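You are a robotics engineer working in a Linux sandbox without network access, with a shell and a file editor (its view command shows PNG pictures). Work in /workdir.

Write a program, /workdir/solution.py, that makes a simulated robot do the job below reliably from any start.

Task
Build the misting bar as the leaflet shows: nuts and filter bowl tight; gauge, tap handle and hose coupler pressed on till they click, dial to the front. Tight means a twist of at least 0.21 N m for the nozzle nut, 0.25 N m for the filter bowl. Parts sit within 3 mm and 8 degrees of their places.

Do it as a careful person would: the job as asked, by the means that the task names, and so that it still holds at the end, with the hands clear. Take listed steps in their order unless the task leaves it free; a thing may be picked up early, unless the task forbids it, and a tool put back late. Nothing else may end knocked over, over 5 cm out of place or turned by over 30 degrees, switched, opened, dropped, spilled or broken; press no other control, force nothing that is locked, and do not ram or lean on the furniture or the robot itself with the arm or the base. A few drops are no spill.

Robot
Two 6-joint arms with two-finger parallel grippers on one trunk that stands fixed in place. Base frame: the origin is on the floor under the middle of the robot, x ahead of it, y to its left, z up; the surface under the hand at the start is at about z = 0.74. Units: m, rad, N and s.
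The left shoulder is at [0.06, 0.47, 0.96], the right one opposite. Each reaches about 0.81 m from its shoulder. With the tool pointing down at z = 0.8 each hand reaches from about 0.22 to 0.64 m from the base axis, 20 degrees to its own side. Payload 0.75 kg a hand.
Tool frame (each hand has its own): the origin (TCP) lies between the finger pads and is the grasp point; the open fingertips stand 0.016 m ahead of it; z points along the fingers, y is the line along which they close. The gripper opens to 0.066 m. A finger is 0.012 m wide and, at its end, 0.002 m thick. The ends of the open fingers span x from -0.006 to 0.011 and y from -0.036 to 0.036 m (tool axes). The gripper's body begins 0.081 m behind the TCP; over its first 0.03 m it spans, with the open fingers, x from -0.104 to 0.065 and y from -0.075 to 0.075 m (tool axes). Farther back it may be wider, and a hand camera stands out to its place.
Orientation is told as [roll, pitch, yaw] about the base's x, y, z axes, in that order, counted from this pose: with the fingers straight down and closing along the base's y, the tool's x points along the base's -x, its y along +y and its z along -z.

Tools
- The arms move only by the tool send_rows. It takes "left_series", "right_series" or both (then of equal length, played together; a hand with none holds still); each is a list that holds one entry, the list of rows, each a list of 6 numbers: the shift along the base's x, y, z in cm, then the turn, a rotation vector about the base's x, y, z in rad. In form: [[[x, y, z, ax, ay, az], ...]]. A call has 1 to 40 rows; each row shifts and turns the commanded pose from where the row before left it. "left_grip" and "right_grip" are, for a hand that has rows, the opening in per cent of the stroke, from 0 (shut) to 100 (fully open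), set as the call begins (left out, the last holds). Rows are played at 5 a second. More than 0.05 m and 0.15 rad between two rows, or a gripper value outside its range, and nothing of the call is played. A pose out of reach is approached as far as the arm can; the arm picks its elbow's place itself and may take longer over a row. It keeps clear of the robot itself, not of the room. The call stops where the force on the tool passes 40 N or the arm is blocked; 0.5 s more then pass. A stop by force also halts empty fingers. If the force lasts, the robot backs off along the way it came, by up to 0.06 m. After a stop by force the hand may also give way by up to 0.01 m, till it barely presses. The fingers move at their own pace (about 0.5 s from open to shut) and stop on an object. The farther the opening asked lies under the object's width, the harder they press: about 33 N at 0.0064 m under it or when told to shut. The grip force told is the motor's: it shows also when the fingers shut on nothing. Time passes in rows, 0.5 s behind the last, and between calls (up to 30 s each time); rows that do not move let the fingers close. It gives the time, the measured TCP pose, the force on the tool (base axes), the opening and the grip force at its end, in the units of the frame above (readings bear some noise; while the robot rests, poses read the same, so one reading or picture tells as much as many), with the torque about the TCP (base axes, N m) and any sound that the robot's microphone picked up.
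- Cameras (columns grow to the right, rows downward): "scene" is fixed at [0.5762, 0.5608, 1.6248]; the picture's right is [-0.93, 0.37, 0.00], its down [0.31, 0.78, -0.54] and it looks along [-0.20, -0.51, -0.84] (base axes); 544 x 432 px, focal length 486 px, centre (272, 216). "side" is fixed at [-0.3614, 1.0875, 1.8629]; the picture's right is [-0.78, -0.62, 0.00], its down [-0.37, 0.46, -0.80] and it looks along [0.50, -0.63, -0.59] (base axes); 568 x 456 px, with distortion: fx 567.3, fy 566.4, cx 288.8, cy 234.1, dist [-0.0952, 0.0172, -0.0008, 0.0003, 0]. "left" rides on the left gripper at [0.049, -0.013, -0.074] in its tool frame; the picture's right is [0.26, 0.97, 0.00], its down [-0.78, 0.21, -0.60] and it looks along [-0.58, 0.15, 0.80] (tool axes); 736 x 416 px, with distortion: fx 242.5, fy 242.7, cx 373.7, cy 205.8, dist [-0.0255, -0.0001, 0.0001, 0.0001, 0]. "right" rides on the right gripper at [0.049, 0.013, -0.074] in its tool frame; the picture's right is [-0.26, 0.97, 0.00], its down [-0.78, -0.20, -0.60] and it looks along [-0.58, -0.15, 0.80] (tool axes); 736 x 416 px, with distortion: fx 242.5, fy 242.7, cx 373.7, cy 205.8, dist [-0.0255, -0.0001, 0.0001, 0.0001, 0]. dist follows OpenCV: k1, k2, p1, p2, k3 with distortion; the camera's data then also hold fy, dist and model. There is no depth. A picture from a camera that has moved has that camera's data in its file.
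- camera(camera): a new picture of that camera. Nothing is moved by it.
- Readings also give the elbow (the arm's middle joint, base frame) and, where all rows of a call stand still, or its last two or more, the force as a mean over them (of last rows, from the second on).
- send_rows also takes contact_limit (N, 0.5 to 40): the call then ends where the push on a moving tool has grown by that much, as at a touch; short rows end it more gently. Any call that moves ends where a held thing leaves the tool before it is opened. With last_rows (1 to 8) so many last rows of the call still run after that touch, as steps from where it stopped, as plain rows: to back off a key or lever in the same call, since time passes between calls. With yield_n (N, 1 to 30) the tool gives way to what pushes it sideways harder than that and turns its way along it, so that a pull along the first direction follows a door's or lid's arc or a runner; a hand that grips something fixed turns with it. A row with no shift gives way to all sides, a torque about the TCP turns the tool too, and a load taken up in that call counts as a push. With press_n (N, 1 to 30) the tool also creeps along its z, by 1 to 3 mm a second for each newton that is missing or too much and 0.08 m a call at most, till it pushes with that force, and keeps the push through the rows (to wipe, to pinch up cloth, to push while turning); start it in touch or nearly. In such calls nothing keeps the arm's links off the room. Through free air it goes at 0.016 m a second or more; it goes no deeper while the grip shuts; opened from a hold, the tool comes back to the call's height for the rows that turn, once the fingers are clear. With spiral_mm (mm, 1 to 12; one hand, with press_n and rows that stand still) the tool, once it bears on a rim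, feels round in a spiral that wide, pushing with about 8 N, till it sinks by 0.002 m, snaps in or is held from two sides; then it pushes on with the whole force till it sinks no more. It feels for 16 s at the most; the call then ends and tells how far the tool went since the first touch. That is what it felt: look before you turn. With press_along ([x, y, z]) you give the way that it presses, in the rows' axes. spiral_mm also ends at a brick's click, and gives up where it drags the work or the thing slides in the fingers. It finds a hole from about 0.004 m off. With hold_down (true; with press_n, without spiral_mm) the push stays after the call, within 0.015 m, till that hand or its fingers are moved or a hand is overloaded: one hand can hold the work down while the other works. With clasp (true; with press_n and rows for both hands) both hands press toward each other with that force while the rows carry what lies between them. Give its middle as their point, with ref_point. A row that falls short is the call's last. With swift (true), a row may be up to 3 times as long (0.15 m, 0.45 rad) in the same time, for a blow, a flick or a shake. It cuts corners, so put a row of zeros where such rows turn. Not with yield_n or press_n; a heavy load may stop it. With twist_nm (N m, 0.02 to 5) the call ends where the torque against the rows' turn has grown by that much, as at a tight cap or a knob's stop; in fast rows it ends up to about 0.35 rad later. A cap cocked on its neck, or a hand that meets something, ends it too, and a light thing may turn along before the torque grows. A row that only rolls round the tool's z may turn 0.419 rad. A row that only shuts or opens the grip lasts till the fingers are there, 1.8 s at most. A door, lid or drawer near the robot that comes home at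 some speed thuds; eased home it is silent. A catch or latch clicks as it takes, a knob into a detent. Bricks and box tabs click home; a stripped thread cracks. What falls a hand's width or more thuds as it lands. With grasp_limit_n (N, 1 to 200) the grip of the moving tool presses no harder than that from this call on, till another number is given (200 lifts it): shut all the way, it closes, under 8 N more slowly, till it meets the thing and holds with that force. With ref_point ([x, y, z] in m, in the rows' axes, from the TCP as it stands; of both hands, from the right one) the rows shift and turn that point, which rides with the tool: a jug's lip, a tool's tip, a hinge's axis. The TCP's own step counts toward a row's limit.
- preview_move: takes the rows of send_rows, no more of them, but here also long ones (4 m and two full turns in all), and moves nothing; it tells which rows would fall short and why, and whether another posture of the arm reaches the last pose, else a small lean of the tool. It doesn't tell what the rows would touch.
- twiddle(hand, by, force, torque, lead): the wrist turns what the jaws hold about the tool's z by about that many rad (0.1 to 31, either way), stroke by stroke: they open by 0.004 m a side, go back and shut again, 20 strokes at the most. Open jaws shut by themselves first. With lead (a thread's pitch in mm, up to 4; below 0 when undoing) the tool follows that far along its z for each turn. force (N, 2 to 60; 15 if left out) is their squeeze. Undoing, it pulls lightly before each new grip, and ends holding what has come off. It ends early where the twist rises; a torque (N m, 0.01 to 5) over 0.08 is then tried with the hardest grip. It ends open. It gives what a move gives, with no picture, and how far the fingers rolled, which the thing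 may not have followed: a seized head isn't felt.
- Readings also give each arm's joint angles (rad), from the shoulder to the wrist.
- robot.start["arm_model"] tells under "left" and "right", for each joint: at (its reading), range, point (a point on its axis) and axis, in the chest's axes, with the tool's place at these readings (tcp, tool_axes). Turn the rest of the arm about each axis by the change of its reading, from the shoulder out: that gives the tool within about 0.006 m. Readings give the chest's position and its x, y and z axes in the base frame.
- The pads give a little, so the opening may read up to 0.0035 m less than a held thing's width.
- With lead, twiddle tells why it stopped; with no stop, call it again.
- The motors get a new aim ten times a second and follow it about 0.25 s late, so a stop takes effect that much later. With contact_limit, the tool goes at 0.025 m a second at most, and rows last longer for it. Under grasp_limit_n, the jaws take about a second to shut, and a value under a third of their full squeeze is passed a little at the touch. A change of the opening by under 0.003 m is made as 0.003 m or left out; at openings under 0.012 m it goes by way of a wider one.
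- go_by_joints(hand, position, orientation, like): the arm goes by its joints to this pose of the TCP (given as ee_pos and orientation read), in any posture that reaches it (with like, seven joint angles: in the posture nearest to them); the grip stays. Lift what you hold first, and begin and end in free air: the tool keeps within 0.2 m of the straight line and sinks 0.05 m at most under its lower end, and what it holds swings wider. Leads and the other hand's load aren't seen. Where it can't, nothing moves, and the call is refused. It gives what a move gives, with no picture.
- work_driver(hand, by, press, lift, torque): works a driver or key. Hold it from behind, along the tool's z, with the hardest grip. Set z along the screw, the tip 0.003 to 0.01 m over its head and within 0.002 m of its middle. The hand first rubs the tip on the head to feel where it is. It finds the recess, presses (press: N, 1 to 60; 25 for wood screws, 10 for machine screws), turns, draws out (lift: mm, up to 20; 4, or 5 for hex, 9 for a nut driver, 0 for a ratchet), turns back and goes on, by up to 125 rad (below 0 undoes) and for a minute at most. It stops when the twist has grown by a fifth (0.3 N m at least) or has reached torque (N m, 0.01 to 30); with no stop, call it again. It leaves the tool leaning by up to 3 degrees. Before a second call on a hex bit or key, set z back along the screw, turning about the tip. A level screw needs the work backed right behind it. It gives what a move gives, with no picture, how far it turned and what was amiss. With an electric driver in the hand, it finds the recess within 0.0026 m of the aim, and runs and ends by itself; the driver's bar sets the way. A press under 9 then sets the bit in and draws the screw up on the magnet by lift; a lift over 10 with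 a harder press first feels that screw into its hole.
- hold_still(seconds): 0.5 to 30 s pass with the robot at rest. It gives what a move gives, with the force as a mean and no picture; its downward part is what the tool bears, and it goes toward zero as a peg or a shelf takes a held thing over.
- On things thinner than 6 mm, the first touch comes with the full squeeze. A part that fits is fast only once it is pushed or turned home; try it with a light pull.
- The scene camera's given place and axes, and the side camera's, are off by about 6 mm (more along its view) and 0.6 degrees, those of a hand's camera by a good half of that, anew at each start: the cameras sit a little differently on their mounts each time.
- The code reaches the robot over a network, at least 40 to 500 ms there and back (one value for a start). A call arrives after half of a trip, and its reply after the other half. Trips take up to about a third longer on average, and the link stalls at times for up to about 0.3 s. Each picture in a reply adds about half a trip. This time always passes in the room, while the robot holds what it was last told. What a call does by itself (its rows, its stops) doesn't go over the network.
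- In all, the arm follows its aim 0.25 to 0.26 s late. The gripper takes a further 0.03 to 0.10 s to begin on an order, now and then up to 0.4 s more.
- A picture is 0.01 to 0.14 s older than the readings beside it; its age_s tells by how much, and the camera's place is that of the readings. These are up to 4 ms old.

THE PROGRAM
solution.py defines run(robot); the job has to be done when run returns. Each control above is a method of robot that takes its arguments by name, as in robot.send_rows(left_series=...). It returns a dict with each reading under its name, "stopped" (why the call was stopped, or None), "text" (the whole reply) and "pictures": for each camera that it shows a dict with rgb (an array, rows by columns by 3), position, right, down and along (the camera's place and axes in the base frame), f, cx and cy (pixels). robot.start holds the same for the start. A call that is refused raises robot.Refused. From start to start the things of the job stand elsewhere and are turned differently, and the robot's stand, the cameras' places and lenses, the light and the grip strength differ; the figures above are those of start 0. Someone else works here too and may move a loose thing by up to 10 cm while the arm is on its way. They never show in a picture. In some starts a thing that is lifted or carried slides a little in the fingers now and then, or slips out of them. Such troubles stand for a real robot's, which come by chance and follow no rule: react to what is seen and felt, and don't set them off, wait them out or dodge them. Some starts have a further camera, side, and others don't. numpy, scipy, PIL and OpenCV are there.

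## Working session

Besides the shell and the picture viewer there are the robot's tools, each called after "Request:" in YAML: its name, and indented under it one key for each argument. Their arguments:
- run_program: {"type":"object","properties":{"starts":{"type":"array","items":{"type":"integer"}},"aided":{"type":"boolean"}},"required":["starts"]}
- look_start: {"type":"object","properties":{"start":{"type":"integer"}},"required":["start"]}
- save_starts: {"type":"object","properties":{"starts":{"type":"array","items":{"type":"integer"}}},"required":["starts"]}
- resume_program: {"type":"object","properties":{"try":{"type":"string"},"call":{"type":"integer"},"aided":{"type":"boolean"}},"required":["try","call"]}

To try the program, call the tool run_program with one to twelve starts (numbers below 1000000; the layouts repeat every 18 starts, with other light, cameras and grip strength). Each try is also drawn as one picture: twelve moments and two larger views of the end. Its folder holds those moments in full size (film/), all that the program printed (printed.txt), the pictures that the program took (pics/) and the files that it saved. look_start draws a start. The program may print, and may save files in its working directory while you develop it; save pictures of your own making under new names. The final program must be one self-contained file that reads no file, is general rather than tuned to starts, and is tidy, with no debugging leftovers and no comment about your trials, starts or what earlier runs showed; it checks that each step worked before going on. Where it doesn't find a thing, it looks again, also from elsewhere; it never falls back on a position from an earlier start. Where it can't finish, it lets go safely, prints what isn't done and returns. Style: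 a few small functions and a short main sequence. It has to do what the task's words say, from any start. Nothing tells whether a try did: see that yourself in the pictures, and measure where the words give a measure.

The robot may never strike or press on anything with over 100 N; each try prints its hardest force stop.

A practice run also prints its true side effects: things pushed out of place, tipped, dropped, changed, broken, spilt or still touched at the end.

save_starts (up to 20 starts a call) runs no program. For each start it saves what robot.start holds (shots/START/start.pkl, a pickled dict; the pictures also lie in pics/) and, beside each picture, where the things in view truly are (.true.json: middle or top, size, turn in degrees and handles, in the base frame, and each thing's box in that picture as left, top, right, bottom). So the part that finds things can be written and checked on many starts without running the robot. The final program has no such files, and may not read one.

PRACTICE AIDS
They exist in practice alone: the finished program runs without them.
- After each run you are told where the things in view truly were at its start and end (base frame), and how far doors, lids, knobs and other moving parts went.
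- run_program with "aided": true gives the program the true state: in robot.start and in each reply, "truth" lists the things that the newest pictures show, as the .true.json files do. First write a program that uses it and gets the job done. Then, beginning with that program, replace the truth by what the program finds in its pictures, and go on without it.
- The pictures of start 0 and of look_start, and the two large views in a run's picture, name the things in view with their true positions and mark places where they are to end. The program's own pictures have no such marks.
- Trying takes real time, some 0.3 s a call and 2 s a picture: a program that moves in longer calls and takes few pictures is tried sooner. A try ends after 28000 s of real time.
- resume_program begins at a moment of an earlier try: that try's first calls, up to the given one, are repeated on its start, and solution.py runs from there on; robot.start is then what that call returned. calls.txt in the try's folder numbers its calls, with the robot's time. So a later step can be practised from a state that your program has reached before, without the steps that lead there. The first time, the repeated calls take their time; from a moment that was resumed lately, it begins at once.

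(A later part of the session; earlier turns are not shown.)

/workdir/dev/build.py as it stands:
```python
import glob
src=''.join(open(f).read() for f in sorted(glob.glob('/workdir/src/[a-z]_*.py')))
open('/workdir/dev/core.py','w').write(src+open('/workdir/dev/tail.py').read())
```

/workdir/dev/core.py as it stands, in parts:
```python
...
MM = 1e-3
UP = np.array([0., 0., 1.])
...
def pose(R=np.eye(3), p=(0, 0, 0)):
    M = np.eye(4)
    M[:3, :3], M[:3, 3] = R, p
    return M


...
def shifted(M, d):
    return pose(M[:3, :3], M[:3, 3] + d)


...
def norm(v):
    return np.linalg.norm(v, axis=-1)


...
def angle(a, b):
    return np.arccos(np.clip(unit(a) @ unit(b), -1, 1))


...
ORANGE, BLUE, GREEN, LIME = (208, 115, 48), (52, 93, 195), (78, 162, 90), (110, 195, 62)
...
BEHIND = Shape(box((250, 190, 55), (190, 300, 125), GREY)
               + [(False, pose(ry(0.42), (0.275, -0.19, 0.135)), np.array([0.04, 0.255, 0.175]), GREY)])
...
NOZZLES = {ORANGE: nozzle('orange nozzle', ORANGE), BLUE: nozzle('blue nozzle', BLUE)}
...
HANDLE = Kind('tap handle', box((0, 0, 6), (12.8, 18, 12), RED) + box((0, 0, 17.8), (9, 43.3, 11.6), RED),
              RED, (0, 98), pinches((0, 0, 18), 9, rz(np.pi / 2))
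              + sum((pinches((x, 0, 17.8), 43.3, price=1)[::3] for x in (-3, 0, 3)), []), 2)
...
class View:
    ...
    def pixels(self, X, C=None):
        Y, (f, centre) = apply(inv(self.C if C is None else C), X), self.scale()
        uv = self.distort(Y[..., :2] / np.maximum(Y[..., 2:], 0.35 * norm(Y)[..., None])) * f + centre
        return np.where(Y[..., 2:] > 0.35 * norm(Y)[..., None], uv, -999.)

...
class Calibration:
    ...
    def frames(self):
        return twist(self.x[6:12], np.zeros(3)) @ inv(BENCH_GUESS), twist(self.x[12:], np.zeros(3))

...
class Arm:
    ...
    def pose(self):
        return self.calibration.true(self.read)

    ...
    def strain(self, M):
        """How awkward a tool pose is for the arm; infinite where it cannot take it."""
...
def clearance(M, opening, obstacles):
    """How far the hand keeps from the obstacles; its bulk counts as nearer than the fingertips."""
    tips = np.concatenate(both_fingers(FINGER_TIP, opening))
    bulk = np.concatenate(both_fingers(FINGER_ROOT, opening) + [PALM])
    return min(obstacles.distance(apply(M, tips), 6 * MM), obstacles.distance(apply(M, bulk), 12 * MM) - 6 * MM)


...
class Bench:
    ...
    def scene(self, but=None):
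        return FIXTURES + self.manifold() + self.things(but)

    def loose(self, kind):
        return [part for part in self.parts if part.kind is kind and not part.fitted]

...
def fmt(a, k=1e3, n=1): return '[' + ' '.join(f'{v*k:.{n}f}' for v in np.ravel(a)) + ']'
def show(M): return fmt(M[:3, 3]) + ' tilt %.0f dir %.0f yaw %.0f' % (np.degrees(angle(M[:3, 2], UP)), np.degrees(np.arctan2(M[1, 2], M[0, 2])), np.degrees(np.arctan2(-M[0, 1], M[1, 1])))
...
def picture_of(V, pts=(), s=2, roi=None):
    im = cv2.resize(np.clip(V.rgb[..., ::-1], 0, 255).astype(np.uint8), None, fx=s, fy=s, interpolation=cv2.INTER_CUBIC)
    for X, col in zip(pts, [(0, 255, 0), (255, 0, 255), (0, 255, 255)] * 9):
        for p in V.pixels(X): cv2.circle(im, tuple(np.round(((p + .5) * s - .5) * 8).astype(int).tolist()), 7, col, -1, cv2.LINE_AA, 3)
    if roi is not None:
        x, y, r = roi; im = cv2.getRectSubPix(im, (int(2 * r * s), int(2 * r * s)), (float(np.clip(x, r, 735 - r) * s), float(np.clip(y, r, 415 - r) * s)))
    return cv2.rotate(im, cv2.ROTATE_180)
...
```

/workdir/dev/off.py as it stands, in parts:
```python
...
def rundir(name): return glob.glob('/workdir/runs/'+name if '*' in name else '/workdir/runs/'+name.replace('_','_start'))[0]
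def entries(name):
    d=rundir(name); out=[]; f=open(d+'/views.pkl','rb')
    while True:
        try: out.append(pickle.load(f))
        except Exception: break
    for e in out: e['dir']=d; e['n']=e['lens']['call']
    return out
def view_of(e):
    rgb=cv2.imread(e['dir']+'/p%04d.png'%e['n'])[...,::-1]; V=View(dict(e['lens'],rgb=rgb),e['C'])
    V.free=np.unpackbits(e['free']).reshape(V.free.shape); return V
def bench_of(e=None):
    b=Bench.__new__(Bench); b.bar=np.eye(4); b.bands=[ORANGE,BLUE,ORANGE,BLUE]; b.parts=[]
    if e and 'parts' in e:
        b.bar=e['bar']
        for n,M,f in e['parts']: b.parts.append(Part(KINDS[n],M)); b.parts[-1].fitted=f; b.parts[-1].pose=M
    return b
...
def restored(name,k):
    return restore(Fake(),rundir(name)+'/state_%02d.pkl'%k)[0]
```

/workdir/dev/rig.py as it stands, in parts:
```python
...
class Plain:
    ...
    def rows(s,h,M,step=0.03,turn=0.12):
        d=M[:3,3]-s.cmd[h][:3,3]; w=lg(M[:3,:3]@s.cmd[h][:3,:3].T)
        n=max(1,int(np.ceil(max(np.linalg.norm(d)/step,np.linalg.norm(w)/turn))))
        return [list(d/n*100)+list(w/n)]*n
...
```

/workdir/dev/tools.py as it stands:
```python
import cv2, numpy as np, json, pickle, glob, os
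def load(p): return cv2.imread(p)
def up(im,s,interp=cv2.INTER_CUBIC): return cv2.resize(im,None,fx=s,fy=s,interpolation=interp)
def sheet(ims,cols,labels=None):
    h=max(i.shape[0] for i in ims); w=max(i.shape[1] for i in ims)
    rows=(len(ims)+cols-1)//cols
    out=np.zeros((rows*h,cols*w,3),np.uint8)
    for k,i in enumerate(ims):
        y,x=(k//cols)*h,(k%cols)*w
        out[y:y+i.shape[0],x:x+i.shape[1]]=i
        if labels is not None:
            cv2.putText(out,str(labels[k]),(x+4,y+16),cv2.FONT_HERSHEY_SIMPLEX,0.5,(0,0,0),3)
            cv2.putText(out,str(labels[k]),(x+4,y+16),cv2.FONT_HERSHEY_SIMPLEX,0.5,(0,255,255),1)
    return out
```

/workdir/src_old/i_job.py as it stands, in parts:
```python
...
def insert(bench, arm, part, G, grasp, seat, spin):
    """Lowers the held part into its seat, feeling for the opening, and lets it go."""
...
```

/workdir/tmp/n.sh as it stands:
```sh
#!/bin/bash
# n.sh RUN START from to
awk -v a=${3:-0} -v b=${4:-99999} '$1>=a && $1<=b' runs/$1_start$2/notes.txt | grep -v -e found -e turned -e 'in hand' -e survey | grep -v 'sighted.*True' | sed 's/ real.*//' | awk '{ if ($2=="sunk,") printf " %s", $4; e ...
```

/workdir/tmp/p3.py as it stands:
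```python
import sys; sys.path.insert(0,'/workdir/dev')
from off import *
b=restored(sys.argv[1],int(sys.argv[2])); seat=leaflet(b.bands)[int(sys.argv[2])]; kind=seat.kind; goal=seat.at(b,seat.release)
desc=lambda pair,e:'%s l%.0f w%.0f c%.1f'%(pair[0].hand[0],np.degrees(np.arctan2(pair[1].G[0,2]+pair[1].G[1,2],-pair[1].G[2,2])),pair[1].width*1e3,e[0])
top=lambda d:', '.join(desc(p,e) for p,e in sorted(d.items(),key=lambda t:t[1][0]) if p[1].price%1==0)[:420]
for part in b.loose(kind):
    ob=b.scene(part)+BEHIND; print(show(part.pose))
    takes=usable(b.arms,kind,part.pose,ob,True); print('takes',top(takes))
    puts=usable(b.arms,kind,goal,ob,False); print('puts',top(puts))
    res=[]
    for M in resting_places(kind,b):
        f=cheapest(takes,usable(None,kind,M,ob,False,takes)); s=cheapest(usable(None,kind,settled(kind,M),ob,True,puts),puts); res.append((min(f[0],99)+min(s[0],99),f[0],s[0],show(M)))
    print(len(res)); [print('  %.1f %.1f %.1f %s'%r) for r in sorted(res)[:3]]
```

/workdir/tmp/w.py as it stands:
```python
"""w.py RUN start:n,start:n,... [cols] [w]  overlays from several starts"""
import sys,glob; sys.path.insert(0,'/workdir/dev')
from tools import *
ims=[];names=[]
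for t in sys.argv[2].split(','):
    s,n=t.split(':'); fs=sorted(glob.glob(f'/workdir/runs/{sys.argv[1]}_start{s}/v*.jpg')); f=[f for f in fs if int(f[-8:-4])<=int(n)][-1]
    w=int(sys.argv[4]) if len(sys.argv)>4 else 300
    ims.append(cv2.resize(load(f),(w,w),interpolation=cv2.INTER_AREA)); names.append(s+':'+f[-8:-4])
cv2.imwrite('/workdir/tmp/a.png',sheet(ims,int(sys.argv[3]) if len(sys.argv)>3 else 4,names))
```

```bash
cd /workdir/tmp; cat > ih4.py <<'E'
import sys; sys.path.insert(0,'/workdir/dev')
from off import *
R={**pickle.load(open('ihA.pkl','rb')),**pickle.load(open('ihB.pkl','rb'))}
print(len(R))
desc=lambda c:'s%.2f g%.2f ok%.2f G%4.0f/%4.0f d[%4.1f %4.1f %5.2f]'%(*c['f'],c['c'][0],c['c'][2],c['d'][0]*1e3,c['d'][2]*1e3,c['d'][4])
for key,(name,M0,C) in R.items():
    f=C[0]; bs=max(C,key=lambda c:c['f'][0]); bg=max(C,key=lambda c:c['c'][0])
    big=lambda c: norm(c['d'][:3])>2.5*MM or abs(c['d'][4])>0.12
    if (big(bs) and bs['f'][0]>f['f'][0]+0.05) or (big(bg) and bg['c'][0]>1.12*f['c'][0]+5) or big(f):
        print(key[0],key[1],name[:10].ljust(10),'F',desc(f),'|S',desc(bs),'|G',desc(bg))
E
python ih4.py
```

```text
257
029_37 33 tip strain F s0.48 g0.70 ok0.73 G 204/ 287 d[-0.3  0.5 -0.00] |S s0.62 g0.80 ok0.81 G 221/ 271 d[ 1.0 -3.3 -0.44] |G s0.51 g0.87 ok0.88 G 229/ 259 d[ 0.1 -1.0 -0.33]
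029_37 59 tip strain F s0.39 g0.70 ok0.74 G 205/ 290 d[ 0.2  0.1 -0.00] |S s0.69 g0.85 ok0.87 G 231/ 277 d[ 2.6 -4.4 -0.33] |G s0.43 g0.89 ok0.90 G 233/ 259 d[-0.2 -0.2 -0.35]
029_37 176 orange noz F s0.54 g0.84 ok0.86 G 240/ 282 d[-0.5 -0.1  0.00] |S s0.61 g0.80 ok0.80 G 186/ 227 d[ 4.0 -0.9 -0.47] |G s0.50 g0.86 ok0.88 G 244/ 280 d[-1.4  1.8  0.06]
029_37 219 nozzle nut F s0.59 g0.56 ok0.66 G 312/ 554 d[-0.5 -0.1  0.00] |S s0.66 g0.59 ok0.68 G 312/ 540 d[-2.0  1.8  0.05] |G s0.36 g0.64 ok0.74 G 337/ 532 d[ 0.8 -3.5 -0.39]
029_37 621 sealing ri F s0.58 g0.90 ok0.90 G 209/ 233 d[-1.1 -2.4 -0.01] |S s0.71 g0.88 ok0.90 G 207/ 233 d[-0.8 -3.7 -0.01] |G s0.58 g0.90 ok0.90 G 209/ 233 d[-1.1 -2.4 -0.01]
029_37 866 tap handle F s0.59 g0.90 ok0.91 G 314/ 343 d[ 0.1  0.2 -0.01] |S s0.70 g0.67 ok0.74 G 269/ 384 d[ 1.1  0.4 -0.60] |G s0.59 g0.90 ok0.91 G 314/ 343 d[ 0.1  0.2 -0.01]
029_37 887 tap handle F s0.39 g0.83 ok0.85 G 185/ 216 d[-0.6  0.4  0.00] |S s0.48 g0.83 ok0.84 G 187/ 216 d[ 0.4 -2.8  0.09] |G s0.47 g0.88 ok0.88 G 188/ 211 d[-1.5  1.1  0.02]
029_38 33 tip strain F s0.49 g0.54 ok0.61 G 164/ 298 d[-0.1 -0.0 -0.00] |S s0.64 g0.74 ok0.75 G 203/ 267 d[ 1.1 -1.2 -0.27] |G s0.64 g0.74 ok0.75 G 203/ 267 d[ 1.1 -1.2 -0.27]
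029_38 126 orange noz F s0.46 g0.62 ok0.63 G 158/ 248 d[-0.5 -0.2 -0.00] |S s0.54 g0.64 ok0.64 G 137/ 201 d[ 1.3  4.1 -0.37] |G s0.35 g0.65 ok0.67 G 163/ 249 d[-3.1  4.5  0.13]
029_38 187 blue nozzl F s0.45 g0.75 ok0.80 G 245/ 329 d[-0.4  0.3  0.00] |S s0.58 g0.78 ok0.80 G 240/ 318 d[-2.4  3.8 -0.31] |G s0.35 g0.76 ok0.82 G 249/ 336 d[ 0.3 -1.3  0.09]
029_38 743 filter bow F s0.43 g0.41 ok0.91 G 284/ 684 d[ 0.9  2.0 -0.00] |S s0.67 g0.46 ok0.94 G 299/ 649 d[ 1.5  5.3 -0.03] |G s0.62 g0.47 ok0.94 G 302/ 642 d[ 2.6  4.5 -0.07]
029_38 918 hose coupl F s0.53 g0.78 ok0.88 G 309/ 396 d[-0.9  0.9  0.00] |S s0.68 g0.79 ok0.89 G 305/ 388 d[-1.2  2.2  0.04] |G s0.52 g0.74 ok0.85 G 315/ 422 d[-0.3 -1.6 -0.06]
029_39 35 tip strain F s0.52 g0.59 ok0.75 G 185/ 307 d[-0.5  0.4 -0.00] |S s0.56 g0.64 ok0.78 G 188/ 304 d[-0.5  0.5 -0.03] |G s0.41 g0.76 ok0.79 G 213/ 267 d[ 1.7 -2.9 -0.44]
029_39 61 tip strain F s0.49 g0.54 ok0.69 G 165/ 316 d[-0.5  0.2  0.00] |S s0.53 g0.59 ok0.71 G 178/ 298 d[-1.0  1.3 -0.06] |G s0.35 g0.76 ok0.78 G 212/ 271 d[ 1.9 -2.7 -0.46]
029_39 165 blue nozzl F s0.39 g0.77 ok0.83 G 222/ 290 d[-0.5 -0.3  0.00] |S s0.52 g0.79 ok0.80 G 193/ 238 d[ 4.0 -0.1 -0.44] |G s0.35 g0.78 ok0.84 G 225/ 287 d[-3.1  4.9  0.22]
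029_41 37 tip strain F s0.50 g0.65 ok0.72 G 197/ 289 d[ 0.1 -0.0 -0.00] |S s0.56 g0.84 ok0.86 G 223/ 274 d[ 2.3 -4.2 -0.36] |G s0.53 g0.86 ok0.86 G 226/ 264 d[ 0.7 -1.2 -0.26]
029_41 87 tip strain F s0.50 g0.71 ok0.77 G 214/ 297 d[-0.4 -0.4 -0.00] |S s0.65 g0.85 ok0.86 G 238/ 275 d[ 2.7 -3.8 -0.42] |G s0.65 g0.85 ok0.86 G 238/ 275 d[ 2.7 -3.8 -0.42]
029_41 467 nozzle nut F s0.64 g0.59 ok0.68 G 332/ 566 d[ 0.7 -0.1  0.00] |S s0.73 g0.62 ok0.69 G 363/ 557 d[-2.1  2.9  0.23] |G s0.53 g0.65 ok0.73 G 366/ 555 d[-2.3  3.1  0.24]
029_41 728 tap handle F s0.22 g0.89 ok0.91 G 194/ 216 d[ 0.5 -0.2 -0.00] |S s0.40 g0.93 ok0.94 G 184/ 193 d[-2.7  7.0 -0.49] |G s0.25 g0.89 ok0.91 G 195/ 217 d[ 0.5 -0.2 -0.00]
029_43 33 tip strain F s0.45 g0.64 ok0.71 G 183/ 292 d[-0.3  0.3 -0.00] |S s0.70 g0.85 ok0.86 G 222/ 271 d[ 2.0 -4.2 -0.36] |G s0.65 g0.83 ok0.84 G 223/ 268 d[ 1.7 -3.6 -0.37]
029_43 55 tip strain F s0.53 g0.70 ok0.77 G 214/ 294 d[ 0.1  0.0 -0.00] |S s0.64 g0.87 ok0.87 G 236/ 266 d[ 1.6 -1.4 -0.26] |G s0.54 g0.86 ok0.88 G 237/ 271 d[ 3.2 -4.0 -0.37]
029_43 79 tip strain F s0.55 g0.71 ok0.78 G 207/ 292 d[-0.5  0.1 -0.00] |S s0.66 g0.82 ok0.82 G 236/ 268 d[ 1.5 -2.4 -0.31] |G s0.66 g0.82 ok0.82 G 236/ 268 d[ 1.5 -2.4 -0.31]
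029_43 624 filter bow F s0.57 g0.46 ok0.95 G 336/ 727 d[-1.4 -1.2 -0.01] |S s0.62 g0.45 ok0.94 G 329/ 724 d[ 0.6 -2.4 -0.08] |G s0.57 g0.46 ok0.95 G 336/ 727 d[-1.4 -1.2 -0.01]
029_43 802 tap handle F s0.42 g0.90 ok0.90 G 311/ 342 d[-0.4  1.0 -0.00] |S s0.83 g0.86 ok0.87 G 319/ 362 d[ 0.1  0.4 -0.22] |G s0.83 g0.86 ok0.87 G 319/ 362 d[ 0.1  0.4 -0.22]
029_43 832 tap handle F s0.40 g0.88 ok0.89 G 301/ 335 d[ 0.2  1.1 -0.00] |S s0.75 g0.91 ok0.92 G 297/ 327 d[-0.5  4.4  0.10] |G s0.60 g0.89 ok0.90 G 305/ 356 d[ 0.9  0.6 -0.28]
029_43 851 tap handle F s0.35 g0.80 ok0.83 G 174/ 209 d[-0.7 -1.4 -0.00] |S s0.43 g0.86 ok0.87 G 177/ 197 d[-2.9  0.7  0.02] |G s0.43 g0.86 ok0.87 G 177/ 197 d[-2.9  0.7  0.02]
029_44 41 tip strain F s0.47 g0.67 ok0.73 G 200/ 285 d[-1.4  0.4 -0.00] |S s0.60 g0.88 ok0.89 G 232/ 260 d[-0.6 -1.3 -0.27] |G s0.54 g0.87 ok0.88 G 233/ 262 d[ 0.5 -3.4 -0.36]
029_44 63 tip strain F s0.45 g0.67 ok0.73 G 200/ 292 d[ 0.1  0.2 -0.00] |S s0.64 g0.79 ok0.81 G 218/ 278 d[ 0.2  0.3 -0.08] |G s0.46 g0.90 ok0.91 G 231/ 253 d[-0.5  0.9 -0.36]
029_44 85 tip strain F s0.45 g0.66 ok0.72 G 199/ 293 d[ 0.1 -0.2 -0.00] |S s0.62 g0.76 ok0.80 G 216/ 283 d[ 0.4 -0.4 -0.07] |G s0.42 g0.90 ok0.90 G 232/ 257 d[ 0.1  0.0 -0.35]
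029_44 747 tap handle F s0.14 g0.49 ok0.61 G 165/ 335 d[-0.3 -0.1  0.00] |S s0.78 g0.86 ok0.87 G 281/ 327 d[ 1.9  5.9  0.11] |G s0.78 g0.86 ok0.87 G 281/ 327 d[ 1.9  5.9  0.11]
029_44 768 tap handle F s0.28 g0.81 ok0.83 G 170/ 204 d[-0.9 -0.5 -0.00] |S s0.41 g0.66 ok0.76 G 141/ 218 d[-1.9 -3.9 -0.46] |G s0.40 g0.87 ok0.87 G 176/ 197 d[-2.4  0.5  0.04]
029_44 897 tap handle F s0.25 g0.89 ok0.90 G 198/ 219 d[-0.6  0.2  0.00] |S s0.39 g0.93 ok0.94 G 194/ 204 d[-2.8  4.2 -0.41] |G s0.25 g0.89 ok0.90 G 198/ 219 d[-0.6  0.2  0.00]
029_45 60 tip strain F s0.42 g0.62 ok0.74 G 197/ 312 d[-0.2  0.0 -0.00] |S s0.50 g0.64 ok0.74 G 199/ 304 d[-0.1  0.3 -0.06] |G s0.35 g0.80 ok0.82 G 226/ 274 d[ 2.2 -2.9 -0.45]
029_45 82 tip strain F s0.55 g0.62 ok0.75 G 198/ 313 d[ 0.0 -0.4 -0.00] |S s0.63 g0.64 ok0.76 G 200/ 310 d[ 0.1 -0.2 -0.04] |G s0.47 g0.83 ok0.83 G 228/ 263 d[ 1.4 -0.2 -0.41]
029_45 156 blue nozzl F s0.46 g0.74 ok0.81 G 206/ 280 d[-0.3  0.2 -0.00] |S s0.58 g0.76 ok0.76 G 172/ 223 d[ 3.0  0.3 -0.47] |G s0.40 g0.79 ok0.84 G 213/ 273 d[-1.2  2.7  0.05]
029_45 647 sealing ri F s0.43 g0.83 ok0.89 G 177/ 207 d[-2.4 -0.0  0.00] |S s0.72 g0.88 ok0.91 G 207/ 234 d[-1.7 -3.9 -0.05] |G s0.72 g0.88 ok0.91 G 207/ 234 d[-1.7 -3.9 -0.05]
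029_45 916 tap handle F s0.54 g0.91 ok0.92 G 313/ 342 d[-0.1 -1.4 -0.01] |S s0.63 g0.72 ok0.76 G 293/ 360 d[-1.8  3.9 -0.37] |G s0.57 g0.90 ok0.90 G 313/ 339 d[-1.0  0.8 -0.05]
029_46 33 tip strain F s0.49 g0.67 ok0.72 G 199/ 298 d[ 0.5 -0.2 -0.00] |S s0.60 g0.85 ok0.86 G 236/ 279 d[ 3.3 -4.5 -0.37] |G s0.60 g0.85 ok0.86 G 236/ 279 d[ 3.3 -4.5 -0.37]
029_46 56 tip strain F s0.47 g0.73 ok0.79 G 226/ 302 d[ 0.1 -0.6  0.00] |S s0.60 g0.86 ok0.87 G 245/ 278 d[ 1.2 -1.9 -0.25] |G s0.60 g0.84 ok0.85 G 247/ 282 d[ 2.9 -4.4 -0.37]
029_46 796 tap handle F s0.67 g0.85 ok0.86 G 292/ 336 d[ 0.8  0.6 -0.00] |S s0.82 g0.91 ok0.92 G 308/ 348 d[ 0.8  3.4 -0.30] |G s0.82 g0.90 ok0.91 G 308/ 352 d[ 1.3  2.5 -0.29]
029_46 818 tap handle F s0.20 g0.85 ok0.89 G 192/ 222 d[-0.5 -0.4  0.00] |S s0.41 g0.91 ok0.93 G 176/ 193 d[-2.7  5.1 -0.55] |G s0.36 g0.87 ok0.89 G 195/ 225 d[ 0.2 -4.9  0.22]
029_46 944 tap handle F s0.27 g0.88 ok0.90 G 201/ 221 d[ 0.0 -0.2  0.00] |S s0.38 g0.89 ok0.90 G 199/ 219 d[-0.3  0.5  0.13] |G s0.27 g0.88 ok0.90 G 201/ 221 d[ 0.0 -0.2  0.00]
029_46 1074 tap handle F s0.36 g0.84 ok0.87 G 183/ 214 d[-1.3 -0.9  0.00] |S s0.44 g0.87 ok0.88 G 185/ 203 d[-3.1  0.9  0.03] |G s0.44 g0.87 ok0.88 G 185/ 203 d[-3.1  0.9  0.03]
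029_46 1136 hose coupl F s0.49 g0.80 ok0.89 G 323/ 400 d[-0.4  0.3 -0.00] |S s0.70 g0.82 ok0.91 G 317/ 381 d[-0.8  2.7  0.06] |G s0.46 g0.75 ok0.85 G 327/ 425 d[ 0.3 -2.7 -0.06]
029_47 33 tip strain F s0.46 g0.64 ok0.70 G 193/ 292 d[ 0.2  0.6 -0.00] |S s0.70 g0.80 ok0.81 G 225/ 275 d[ 2.0 -3.7 -0.38] |G s0.68 g0.82 ok0.83 G 225/ 271 d[ 0.8 -1.1 -0.25]
029_47 187 orange noz F s0.46 g0.68 ok0.87 G 213/ 311 d[ 0.4  0.1 -0.00] |S s0.59 g0.62 ok0.80 G 201/ 303 d[-1.4  3.5  0.25] |G s0.43 g0.66 ok0.85 G 216/ 318 d[ 0.9 -1.1 -0.01]
029_47 475 nozzle nut F s0.88 g0.83 ok0.89 G 499/ 585 d[-2.2 -1.8 -0.00] |S s0.91 g0.85 ok0.90 G 501/ 580 d[-2.6 -1.3 -0.01] |G s0.80 g0.86 ok0.90 G 503/ 579 d[-2.9 -1.1 -0.02]
029_47 790 tap handle F s0.66 g0.86 ok0.86 G 299/ 342 d[ 0.3 -0.7 -0.00] |S s0.80 g0.87 ok0.88 G 319/ 355 d[ 1.3  0.1 -0.25] |G s0.79 g0.91 ok0.92 G 321/ 352 d[ 0.9  1.2 -0.28]
029_50 34 tip strain F s0.46 g0.52 ok0.66 G 160/ 307 d[-0.5 -0.1 -0.00] |S s0.54 g0.59 ok0.70 G 173/ 294 d[-1.3  1.3 -0.08] |G s0.41 g0.78 ok0.80 G 208/ 256 d[ 0.8 -2.2 -0.43]
029_50 738 sealing ri F s0.53 g0.89 ok0.90 G 199/ 226 d[-1.1 -1.8 -0.01] |S s0.67 g0.88 ok0.89 G 202/ 233 d[-0.9 -3.4 -0.02] |G s0.64 g0.90 ok0.91 G 202/ 225 d[-1.3 -1.8 -0.04]
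029_50 951 tap handle F s0.58 g0.88 ok0.89 G 304/ 344 d[ 0.2 -1.1 -0.00] |S s0.80 g0.91 ok0.92 G 320/ 351 d[ 0.2  0.9 -0.30] |G s0.80 g0.91 ok0.92 G 320/ 351 d[ 0.2  0.9 -0.30]
029_52 34 tip strain F s0.44 g0.66 ok0.71 G 194/ 292 d[-0.4  0.1 -0.00] |S s0.67 g0.80 ok0.81 G 227/ 276 d[ 2.2 -4.6 -0.38] |G s0.49 g0.87 ok0.87 G 231/ 266 d[ 0.2 -1.2 -0.28]
029_52 60 tip strain F s0.48 g0.71 ok0.77 G 220/ 308 d[-0.1 -0.7 -0.00] |S s0.60 g0.86 ok0.87 G 248/ 286 d[ 2.6 -3.9 -0.39] |G s0.60 g0.86 ok0.87 G 248/ 286 d[ 2.6 -3.9 -0.39]
029_52 650 sealing ri F s0.42 g0.85 ok0.89 G 180/ 209 d[ 0.1 -1.0  0.00] |S s0.81 g0.90 ok0.91 G 201/ 220 d[ 0.8 -4.0 -0.03] |G s0.81 g0.90 ok0.91 G 201/ 220 d[ 0.8 -4.0 -0.03]
029_52 713 filter bow F s0.39 g0.34 ok0.94 G 249/ 709 d[-2.5 -1.0 -0.00] |S s0.49 g0.34 ok0.94 G 246/ 712 d[-0.7 -2.3 -0.06] |G s0.39 g0.34 ok0.94 G 249/ 709 d[-2.5 -1.0 -0.00]
029_52 898 tap handle F s0.59 g0.95 ok0.95 G 356/ 371 d[ 0.4 -0.9  0.01] |S s0.77 g0.90 ok0.92 G 351/ 385 d[ 1.3 -3.7 -0.49] |G s0.59 g0.95 ok0.95 G 356/ 371 d[ 0.4 -0.9  0.01]
029_52 921 tap handle F s0.59 g0.93 ok0.93 G 312/ 330 d[-0.8 -0.3  0.00] |S s0.65 g0.75 ok0.83 G 276/ 365 d[-1.4  3.1 -0.56] |G s0.58 g0.93 ok0.93 G 312/ 330 d[-0.8 -0.4  0.00]
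029_53 951 tap handle F s0.57 g0.94 ok0.94 G 327/ 345 d[-0.2 -0.2 -0.00] |S s0.76 g0.73 ok0.75 G 318/ 360 d[-2.1  4.2 -0.35] |G s0.59 g0.94 ok0.94 G 329/ 344 d[-0.5  0.5 -0.02]
029_53 972 tap handle F s0.31 g0.84 ok0.88 G 198/ 231 d[-0.1 -0.1  0.00] |S s0.38 g0.79 ok0.83 G 194/ 239 d[-0.1 -3.2 -0.08] |G s0.31 g0.85 ok0.87 G 199/ 229 d[-0.5  0.4 -0.02]
027_15 33 tip strain F s0.49 g0.58 ok0.72 G 176/ 309 d[-0.2  0.2 -0.00] |S s0.54 g0.61 ok0.73 G 178/ 301 d[-0.4  0.7 -0.04] |G s0.51 g0.83 ok0.83 G 212/ 255 d[ 0.4  0.0 -0.40]
027_15 216 orange noz F s0.04 g0.55 ok0.69 G 167/ 303 d[ 0.4  0.4 -0.00] |S s0.32 g0.45 ok0.62 G 149/ 320 d[ 4.0 -5.8  0.44] |G s0.15 g0.83 ok0.86 G 283/ 337 d[ 5.2  0.8 -0.01]
027_15 249 orange noz F s0.39 g0.85 ok0.87 G 276/ 316 d[ 1.8  0.6 -0.00] |S s0.51 g0.85 ok0.86 G 270/ 317 d[ 2.6 -0.8 -0.14] |G s0.39 g0.85 ok0.87 G 276/ 316 d[ 1.8  0.6 -0.00]
027_15 859 filter scr F s0.65 g0.52 ok0.73 G 213/ 400 d[ 0.2  0.2  0.01] |S s0.70 g0.48 ok0.68 G 209/ 412 d[ 1.2 -2.3 -0.01] |G s0.65 g0.52 ok0.73 G 213/ 400 d[ 0.2  0.2  0.01]
027_15 1101 tap handle F s0.56 g0.91 ok0.92 G 329/ 356 d[ 0.1 -0.6 -0.01] |S s0.72 g0.47 ok0.48 G 308/ 369 d[-0.6  2.2 -0.29] |G s0.56 g0.91 ok0.92 G 329/ 356 d[ 0.1 -0.6 -0.01]
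```

```bash
cd /workdir; python tmp/p3.py 029_39 6; tmp/n.sh 029 39 140 300; grep found runs/029_start39/notes.txt | head -22
```

```text
[-133.4 311.2 1.9] tilt 43 dir -162 yaw 18
takes 
puts l l24 w13 c0.3, l l24 w13 c0.3, l l34 w13 c0.5, l l34 w13 c0.5, l l-24 w13 c0.8, l l-24 w13 c0.8, l l-34 w13 c1.0, l l-34 w13 c1.0, l l42 w13 c1.0, l l42 w13 c1.0, l l-42 w13 c1.3, l l-42 w13 c1.3, r l50 w13 c1.3, r l50 w13 c1.4, l l-50 w13 c1.8, l l50 w13 c1.8, l l50 w13 c1.8, l l-50 w13 c1.9, r l-50 w13 c1.9, r l57 w13 c2.2, r l-50 w13 c2.3, r l42 w13 c2.3, r l57 w13 c2.3, l l-57 w13 c2.3, l l-57 w13 c2.4, r l-57 w
111
  99.5 inf 0.5 [-168.6 150.0 2.0] tilt 43 dir 0 yaw -0
  99.5 inf 0.5 [-161.5 158.5 2.0] tilt 43 dir -80 yaw -80
  99.5 inf 0.5 [-158.5 158.5 2.0] tilt 43 dir -100 yaw -100
 [0.8]
154 blue nozzle direct left cost 0.3 lean 12 w [12.9] [-81.9 245.9 0.0] tilt 0 dir 125 yaw -60 -> [-0.5 154.4 62.6] tilt 0 dir 81 yaw -30 [8.5] [8.4] [8.4] [8.4] [8.0] [8.2] [8.1] [8.3] [7.8] [8.2] [7.8]
251 SETBACK the blue nozzle does not go in
267    sighted 0.00 0.0 [-0.0 0.0 0.0 -0.0 0.0 -0.0] z [62.1]
267 blue nozzle direct left cost 0.7 lean 24 w [12.9] [81.1 362.9 0.0] tilt 0 dir -128 yaw 30 -> [0.0 153.4 62.6] tilt 0 dir 93 yaw -30 [0.8]
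289 SETBACK the orange nozzle cannot be reached
296    sighted 0.00 0.0 [0.0 0.0 0.0 0.0 -0.0 -0.0] z [62.1]
296 SETBACK the orange nozzle cannot be reached
22 found filter bowl 1169 [96.7 -272.9 0.1] tilt 0 dir -167 yaw -1
22 found nozzle nut 665 [-4.8 402.1 0.0] tilt 0 dir 147 yaw -0
22 found nozzle nut 653 [-125.0 402.1 0.0] tilt 0 dir 28 yaw -0
22 found nozzle nut 641 [-72.9 385.1 0.0] tilt 0 dir 49 yaw -0
22 found sealing ring 629 [-29.9 -299.9 9.5] tilt 0 dir 82 yaw -0
22 found tap handle 600 [-117.5 -231.2 7.7] tilt 96 dir -95 yaw -95
22 found gauge 577 [-30.3 -385.1 3.8] tilt 0 dir -177 yaw -0
22 found nozzle nut 510 [-186.3 303.1 0.0] tilt 0 dir 74 yaw -0
22 found filter screen 346 [-31.5 -486.3 -7.5] tilt 0 dir -25 yaw -0
22 found tip strainer 246 [95.4 412.2 0.0] tilt 0 dir -170 yaw -0
22 found tip strainer 203 [-172.0 374.1 0.0] tilt 0 dir -51 yaw 0
22 found orange nozzle 203 [100.3 270.9 0.0] tilt 0 dir -177 yaw -0
22 found tip strainer 187 [-141.0 251.0 0.0] tilt 0 dir -60 yaw 0
22 found hose coupler 183 [-114.9 -380.2 0.0] tilt 0 dir 72 yaw -0
22 found tip strainer 167 [-47.9 322.2 0.0] tilt 0 dir 137 yaw 0
22 found orange nozzle 160 [-133.4 311.2 1.9] tilt 43 dir -162 yaw 18
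22 found blue nozzle 156 [-81.9 245.9 0.0] tilt 0 dir 125 yaw -0
22 found blue nozzle 151 [81.1 362.9 0.0] tilt 0 dir -128 yaw 0
267 found blue nozzle 149 [-81.7 245.7 0.0] tilt 0 dir -92 yaw -0
296 found orange nozzle 157 [-133.6 311.0 1.9] tilt 42 dir -162 yaw 18
303 found orange nozzle 159 [-133.6 311.0 2.0] tilt 43 dir -162 yaw 18
310 found orange nozzle 163 [-133.6 311.1 1.8] tilt 42 dir -162 yaw 18
```

```bash
cd /workdir; tmp/n.sh 029 38 160 270; tmp/n.sh 029 43 110 140;  tmp/n.sh 029 43 790 870; tmp/n.sh 029 47 110 140; tmp/n.sh 029 50 160 185; tmp/n.sh 029 52 860 945; python tmp/w.py 029 38:187,38:200,38:225,43:121,43:814,47:124,50:171,52:876 4 300
```

```text
 [0.8]
174 blue nozzle detour left cost 10.2 lean 120 w [12.9] [24.0 365.3 11.3] tilt 104 dir 89 yaw -91 -> [-162.1 162.1 11.2] tilt 103 dir -80 yaw 100
204 blue nozzle detour left cost 10.4 lean 77 w [12.9] [23.3 365.2 11.8] tilt 105 dir 85 yaw 81 -> [-164.3 7.4 2.0] tilt 43 dir -60 yaw -60 [0.3]
225 SETBACK the blue nozzle did not stay as it was set down
232    sighted 0.00 0.0 [0.0 0.0 -0.0 -0.0 0.0 -0.0] z [62.1]
232 blue nozzle direct right cost 5.7 lean 57 w [12.9] [-159.7 1.7 11.1] tilt 102 dir -60 yaw 120 -> [-0.4 36.6 62.6] tilt 0 dir 75 yaw 165 [1.3]
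254 nozzle nut direct left cost 0.1 lean 0 w [31.0] [-180.1 290.0 0.0] tilt 0 dir 21 yaw -45 -> [-0.2 211.8 55.5] tilt 0 dir 79 yaw -45
 [-0.2]
119 orange nozzle direct left cost 0.0 lean 0 w [12.9] [-174.5 232.8 0.0] tilt 0 dir -14 yaw -45 -> [-1.1 212.2 62.6] tilt 0 dir 36 yaw -30
121 SETBACK the orange nozzle is not where it was seen
128    sighted 0.00 0.0 [0.0 -0.0 0.4 1.0 0.4 0.0] z [62.5]
128 orange nozzle direct left cost 0.3 lean 12 w [12.9] [38.3 371.0 0.0] tilt 0 dir 168 yaw -90 -> [-0.7 212.4 62.6] tilt 0 dir 48 yaw -30

790 tap handle detour right cost 6.6 lean 57 w [43.3] [-106.8 -333.0 8.0] tilt 98 dir 131 yaw 131 -> [-161.4 -147.5 1.5] tilt 14 dir -60 yaw -60 [0.3]
812 tap handle direct right cost 0.1 lean 0 w [9.0] [-161.3 -149.7 0.2] tilt 2 dir 140 yaw -59 -> [-3.0 -160.2 50.5] tilt 0 dir -11 yaw -0
814 SETBACK the tap handle is not where it was seen
821    sighted 0.00 0.0 [0.0 0.0 1.6 0.2 0.8 -3.2] z [52.1]
821 tap handle detour right cost 6.7 lean 64 w [43.3] [-162.7 -146.0 7.6] tilt 96 dir -59 yaw -59 -> [-112.2 -108.2 1.5] tilt 14 dir -40 yaw -40 [0.3]
840 tap handle direct right cost 0.3 lean 12 w [9.0] [-113.7 -105.5 0.2] tilt 1 dir -34 yaw -40 -> [-2.9 -159.1 50.5] tilt 0 dir -31 yaw 0 [6.6] [7.1]
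 [0.3]
122 orange nozzle direct left cost 0.0 lean 0 w [12.9] [-8.8 399.2 0.0] tilt 0 dir -153 yaw -15 -> [0.3 211.4 62.6] tilt 0 dir 97 yaw -30
124 SETBACK the orange nozzle is not where it was seen
131 orange nozzle direct left cost 5.0 lean 64 w [12.9] [70.2 364.3 11.0] tilt 101 dir 92 yaw 92 -> [0.3 211.4 62.6] tilt 0 dir 97 yaw -105
 [0.3]
169 orange nozzle direct left cost 1.6 lean 34 w [12.9] [-101.9 247.9 0.0] tilt 0 dir 8 yaw 60 -> [-0.6 96.5 62.6] tilt 0 dir -103 yaw -45
171 SETBACK the orange nozzle is not where it was seen
178    sighted 0.00 0.0 [0.0 0.0 0.0 -0.0 0.0 -0.0] z [62.1]
178 orange nozzle direct left cost 5.7 lean 64 w [12.9] [-113.4 139.8 11.1] tilt 102 dir 85 yaw -95 -> [-0.3 95.6 62.6] tilt 0 dir -108 yaw -180
 [1.1]
874 tap handle detour right cost 33.3 lean 103 w [43.3] [-164.0 -9.8 8.0] tilt 98 dir 60 yaw 60 -> [-169.0 -157.5 8.0] tilt 98 dir 40 yaw 40
876 SETBACK the tap handle is not where it was seen
884    sighted 0.00 0.0 [-0.0 -0.0 0.0 -0.2 -0.1 2.1] z [50.3]
884 tap handle detour left cost 33.5 lean 103 w [43.3] [-105.3 53.6 7.7] tilt 96 dir 51 yaw -129 -> [-154.2 139.9 8.0] tilt 98 dir 120 yaw -60 [1.2]
908 tap handle detour left cost 11.9 lean 57 w [43.3] [-153.6 139.0 7.9] tilt 97 dir 120 yaw -60 -> [-159.5 2.8 1.5] tilt 14 dir -100 yaw 80 [-0.5]
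928 tap handle direct right cost 0.2 lean 0 w [9.0] [-158.4 3.3 0.2] tilt 1 dir -102 yaw -100 -> [-0.8 -158.8 50.5] tilt 0 dir 107 yaw 1 [0.7]
```

View /workdir/tmp/a.png

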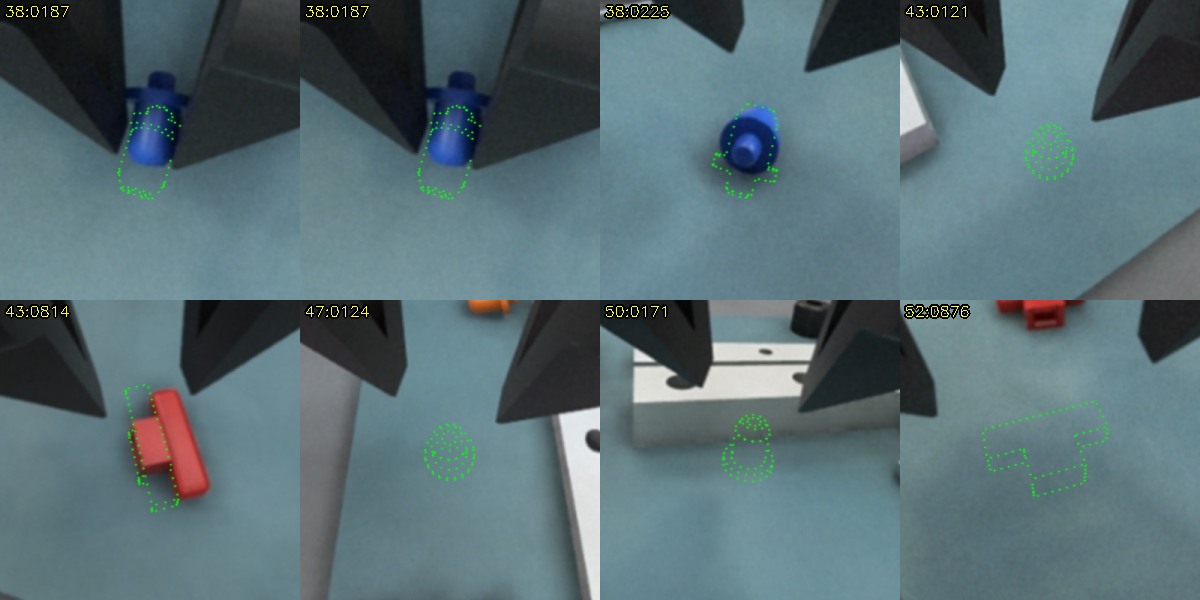

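```bash
cd /workdir/tmp; cat > p6.py <<'E'
import sys; sys.path.insert(0,'/workdir/dev')
from off import *
def report(b,part):
    kind=part.kind; ob=b.scene(part)+BEHIND; rows=[]
    for arm in b.arms:
        for g in kind.grasps:
            for spun in part.pose@kind.spins:
                P=spun@g.G
                if P[2,2]<-0.4 and abs(P[2,1])<0.3:
                    way=-0.04*P[:3,2]; st=arm.strain(P)+arm.strain(shifted(P,way))
                    rooms=[clearance(shifted(P,t*way),g.opening,ob) for t in (0,.5,1)]+[clearance(P,g.width,ob)]
                    rows.append((st<np.inf,min(rooms),arm.hand,g.price,g.width,np.degrees(angle(P[:3,2],-UP)),P[2,1],fmt(rooms),fmt(P[:3,2],1,2)))
    print(show(part.pose),len(rows),sum(r[0] for r in rows))
    for r in sorted(rows,key=lambda r:(-r[0],-r[1]))[:6]: print('  ',r[0],'%.1f'%(r[1]*1e3),r[2],'p%.1f w%.0f lean %.0f roll %.2f'%(r[3],r[4]*1e3,r[5],r[6]),r[7],r[8])
    for r in sorted(rows,key=lambda r:(-r[1]))[:2]: print('  any',r[0],'%.1f'%(r[1]*1e3),r[2],'p%.1f w%.0f lean %.0f roll %.2f'%(r[3],r[4]*1e3,r[5],r[6]),r[7],r[8])
b=restored('029_39',6); report(b,b.loose(NOZZLES[ORANGE])[0])
b=restored('029_41',16); e=[e for e in entries('029_41') if e['what']=='look'][-1]; b2=bench_of(e); b2.arms=b.arms
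print([l for l in open(rundir('029_41')+'/notes.txt') if 'found tap' in l][-1])
hs=b2.loose(HANDLE); print(len(hs)); report(b2,hs[0]); print(b.arms[1].calibration.frames()[0])
E
python p6.py
```

```text
[-133.4 311.2 1.9] tilt 43 dir -162 yaw 18 456 188Traceback (most recent call last):
  File "/workdir/tmp/p6.py", line 16, in <module>
    b=restored('029_39',6); report(b,b.loose(NOZZLES[ORANGE])[0])
                            ~~~~~~^^^^^^^^^^^^^^^^^^^^^^^^^^^^^^^
  File "/workdir/tmp/p6.py", line 14, in report
    for r in sorted(rows,key=lambda r:(-r[0],-r[1]))[:6]: print('  ',r[0],'%.1f'%(r[1]*1e3),r[2],'p%.1f w%.0f lean %.0f roll %.2f'%(r[3],r[4]*1e3,r[5],r[6]),r[7],r[8])
             ~~~~~~^^^^^^^^^^^^^^^^^^^^^^^^^^^^^^^^^
  File "/workdir/tmp/p6.py", line 14, in <lambda>
    for r in sorted(rows,key=lambda r:(-r[0],-r[1]))[:6]: print('  ',r[0],'%.1f'%(r[1]*1e3),r[2],'p%.1f w%.0f lean %.0f roll %.2f'%(r[3],r[4]*1e3,r[5],r[6]),r[7],r[8])
                                       ^^^^^
TypeError: The numpy boolean negative, the `-` operator, is not supported, use the `~` operator or the logical_not function instead.
```

```bash
cd /workdir/tmp; sed -i 's/(-r\[0\],-r\[1\])/(-int(r[0]),-r[1])/' p6.py; python p6.py
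```

```text
[-133.4 311.2 1.9] tilt 43 dir -162 yaw 18 456 188
   True -3.1 left p3.0 w13 lean 37 roll 0.18 [-3.1 6.0 6.0 -1.1] [-0.43 -0.41 -0.80]
   True -3.3 left p3.0 w13 lean 24 roll 0.18 [-3.3 6.0 6.0 -1.1] [-0.25 -0.33 -0.91]
   True -3.4 left p3.0 w13 lean 37 roll -0.18 [-3.4 6.0 6.0 -1.0] [-0.43 -0.41 -0.80]
   True -3.4 left p3.0 w13 lean 18 roll 0.18 [-3.4 6.0 6.0 -0.9] [-0.15 -0.28 -0.95]
   True -3.4 left p3.0 w13 lean 13 roll 0.18 [-3.4 6.0 6.0 -0.8] [-0.04 -0.22 -0.97]
   True -3.4 left p3.0 w13 lean 1 roll -0.00 [-3.4 6.0 6.0 -1.9] [0.01 0.00 -1.00]
  any True -3.1 left p3.0 w13 lean 37 roll 0.18 [-3.1 6.0 6.0 -1.1] [-0.43 -0.41 -0.80]
  any False -3.1 right p3.0 w13 lean 37 roll 0.18 [-3.1 6.0 6.0 -1.1] [-0.43 -0.41 -0.80]
844 found tap handle 670 [72.2 -142.0 8.2] tilt 99 dir 147 yaw 147

1
[72.4 -142.0 9.6] tilt 103 dir 147 yaw 147 108 42
   True -9.5 right p1.0 w43 lean 0 roll -0.00 [-9.5 6.0 6.0 -9.5] [-0.00 0.01 -1.00]
   True -12.3 right p1.0 w43 lean 0 roll -0.00 [-12.3 5.6 6.0 -12.3] [-0.00 0.01 -1.00]
   True -14.0 right p1.0 w43 lean 0 roll 0.00 [-14.0 -12.5 6.0 -14.0] [-0.00 0.01 -1.00]
   True -14.5 right p1.0 w43 lean 0 roll 0.00 [-14.5 -9.7 6.0 -14.5] [-0.00 0.01 -1.00]
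   True -15.0 right p1.0 w43 lean 13 roll 0.00 [-12.8 -15.0 -11.6 -12.8] [0.19 -0.11 -0.98]
   True -15.0 right p1.0 w43 lean 0 roll 0.00 [-15.0 -7.1 6.0 -15.0] [-0.00 0.01 -1.00]
  any False -2.0 left p1.0 w43 lean 17 roll -0.00 [-2.0 6.0 6.0 1.5] [-0.25 0.16 -0.95]
  any False -2.0 right p1.0 w43 lean 17 roll -0.00 [-2.0 6.0 6.0 1.5] [-0.25 0.16 -0.95]
[[ 1.     -0.0029 -0.0044 -0.4448]
 [ 0.0029  1.     -0.0002 -0.02  ]
 [ 0.0044  0.0001  1.     -0.7481]
 [ 0.      0.      0.      1.    ]]
```

```bash
cd /workdir; ls -d runs/*_start3 runs/*_start21 runs/*_start39; grep -H "orange nozzle" runs/*_start3/notes.txt | grep -v "100\.\|100\.[0-9] 270" | cut -c1-210 | tail; ls runs/029_start39/p02[89]*; python - <<'E'
import sys; sys.path.insert(0,'/workdir/dev')
from off import *
E=[e for e in entries('029_39') if e['what']=='look' and 289<e['n']<=296]
ims=[]
for e in E:
    V=view_of(e); ims.append(cv2.resize(picture_of(V,[],4,(*V.pixels(np.array([-.14,.311,.01])),70)),(500,500)))
cv2.imwrite('/workdir/tmp/a.png',np.hstack(ims))
E
```

```text
runs/022_start3
runs/028_start3
runs/029_start39
runs/022_start3/notes.txt:22 real 33.77711868286133 started 9207.831414937973 ['orange nozzle', 'blue nozzle', 'orange nozzle', 'blue nozzle']
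runs/028_start3/notes.txt:22 found orange nozzle 165 [-133.6 311.3 1.9] tilt 42 dir -162 yaw 18
runs/028_start3/notes.txt:22 bands ['orange nozzle', 'blue nozzle', 'orange nozzle', 'blue nozzle'] cpu 58
runs/029_start39/p0289.png
runs/029_start39/p0294.png
runs/029_start39/p0296.pngls: cannot access 'runs/*_start21': No such file or directory
```

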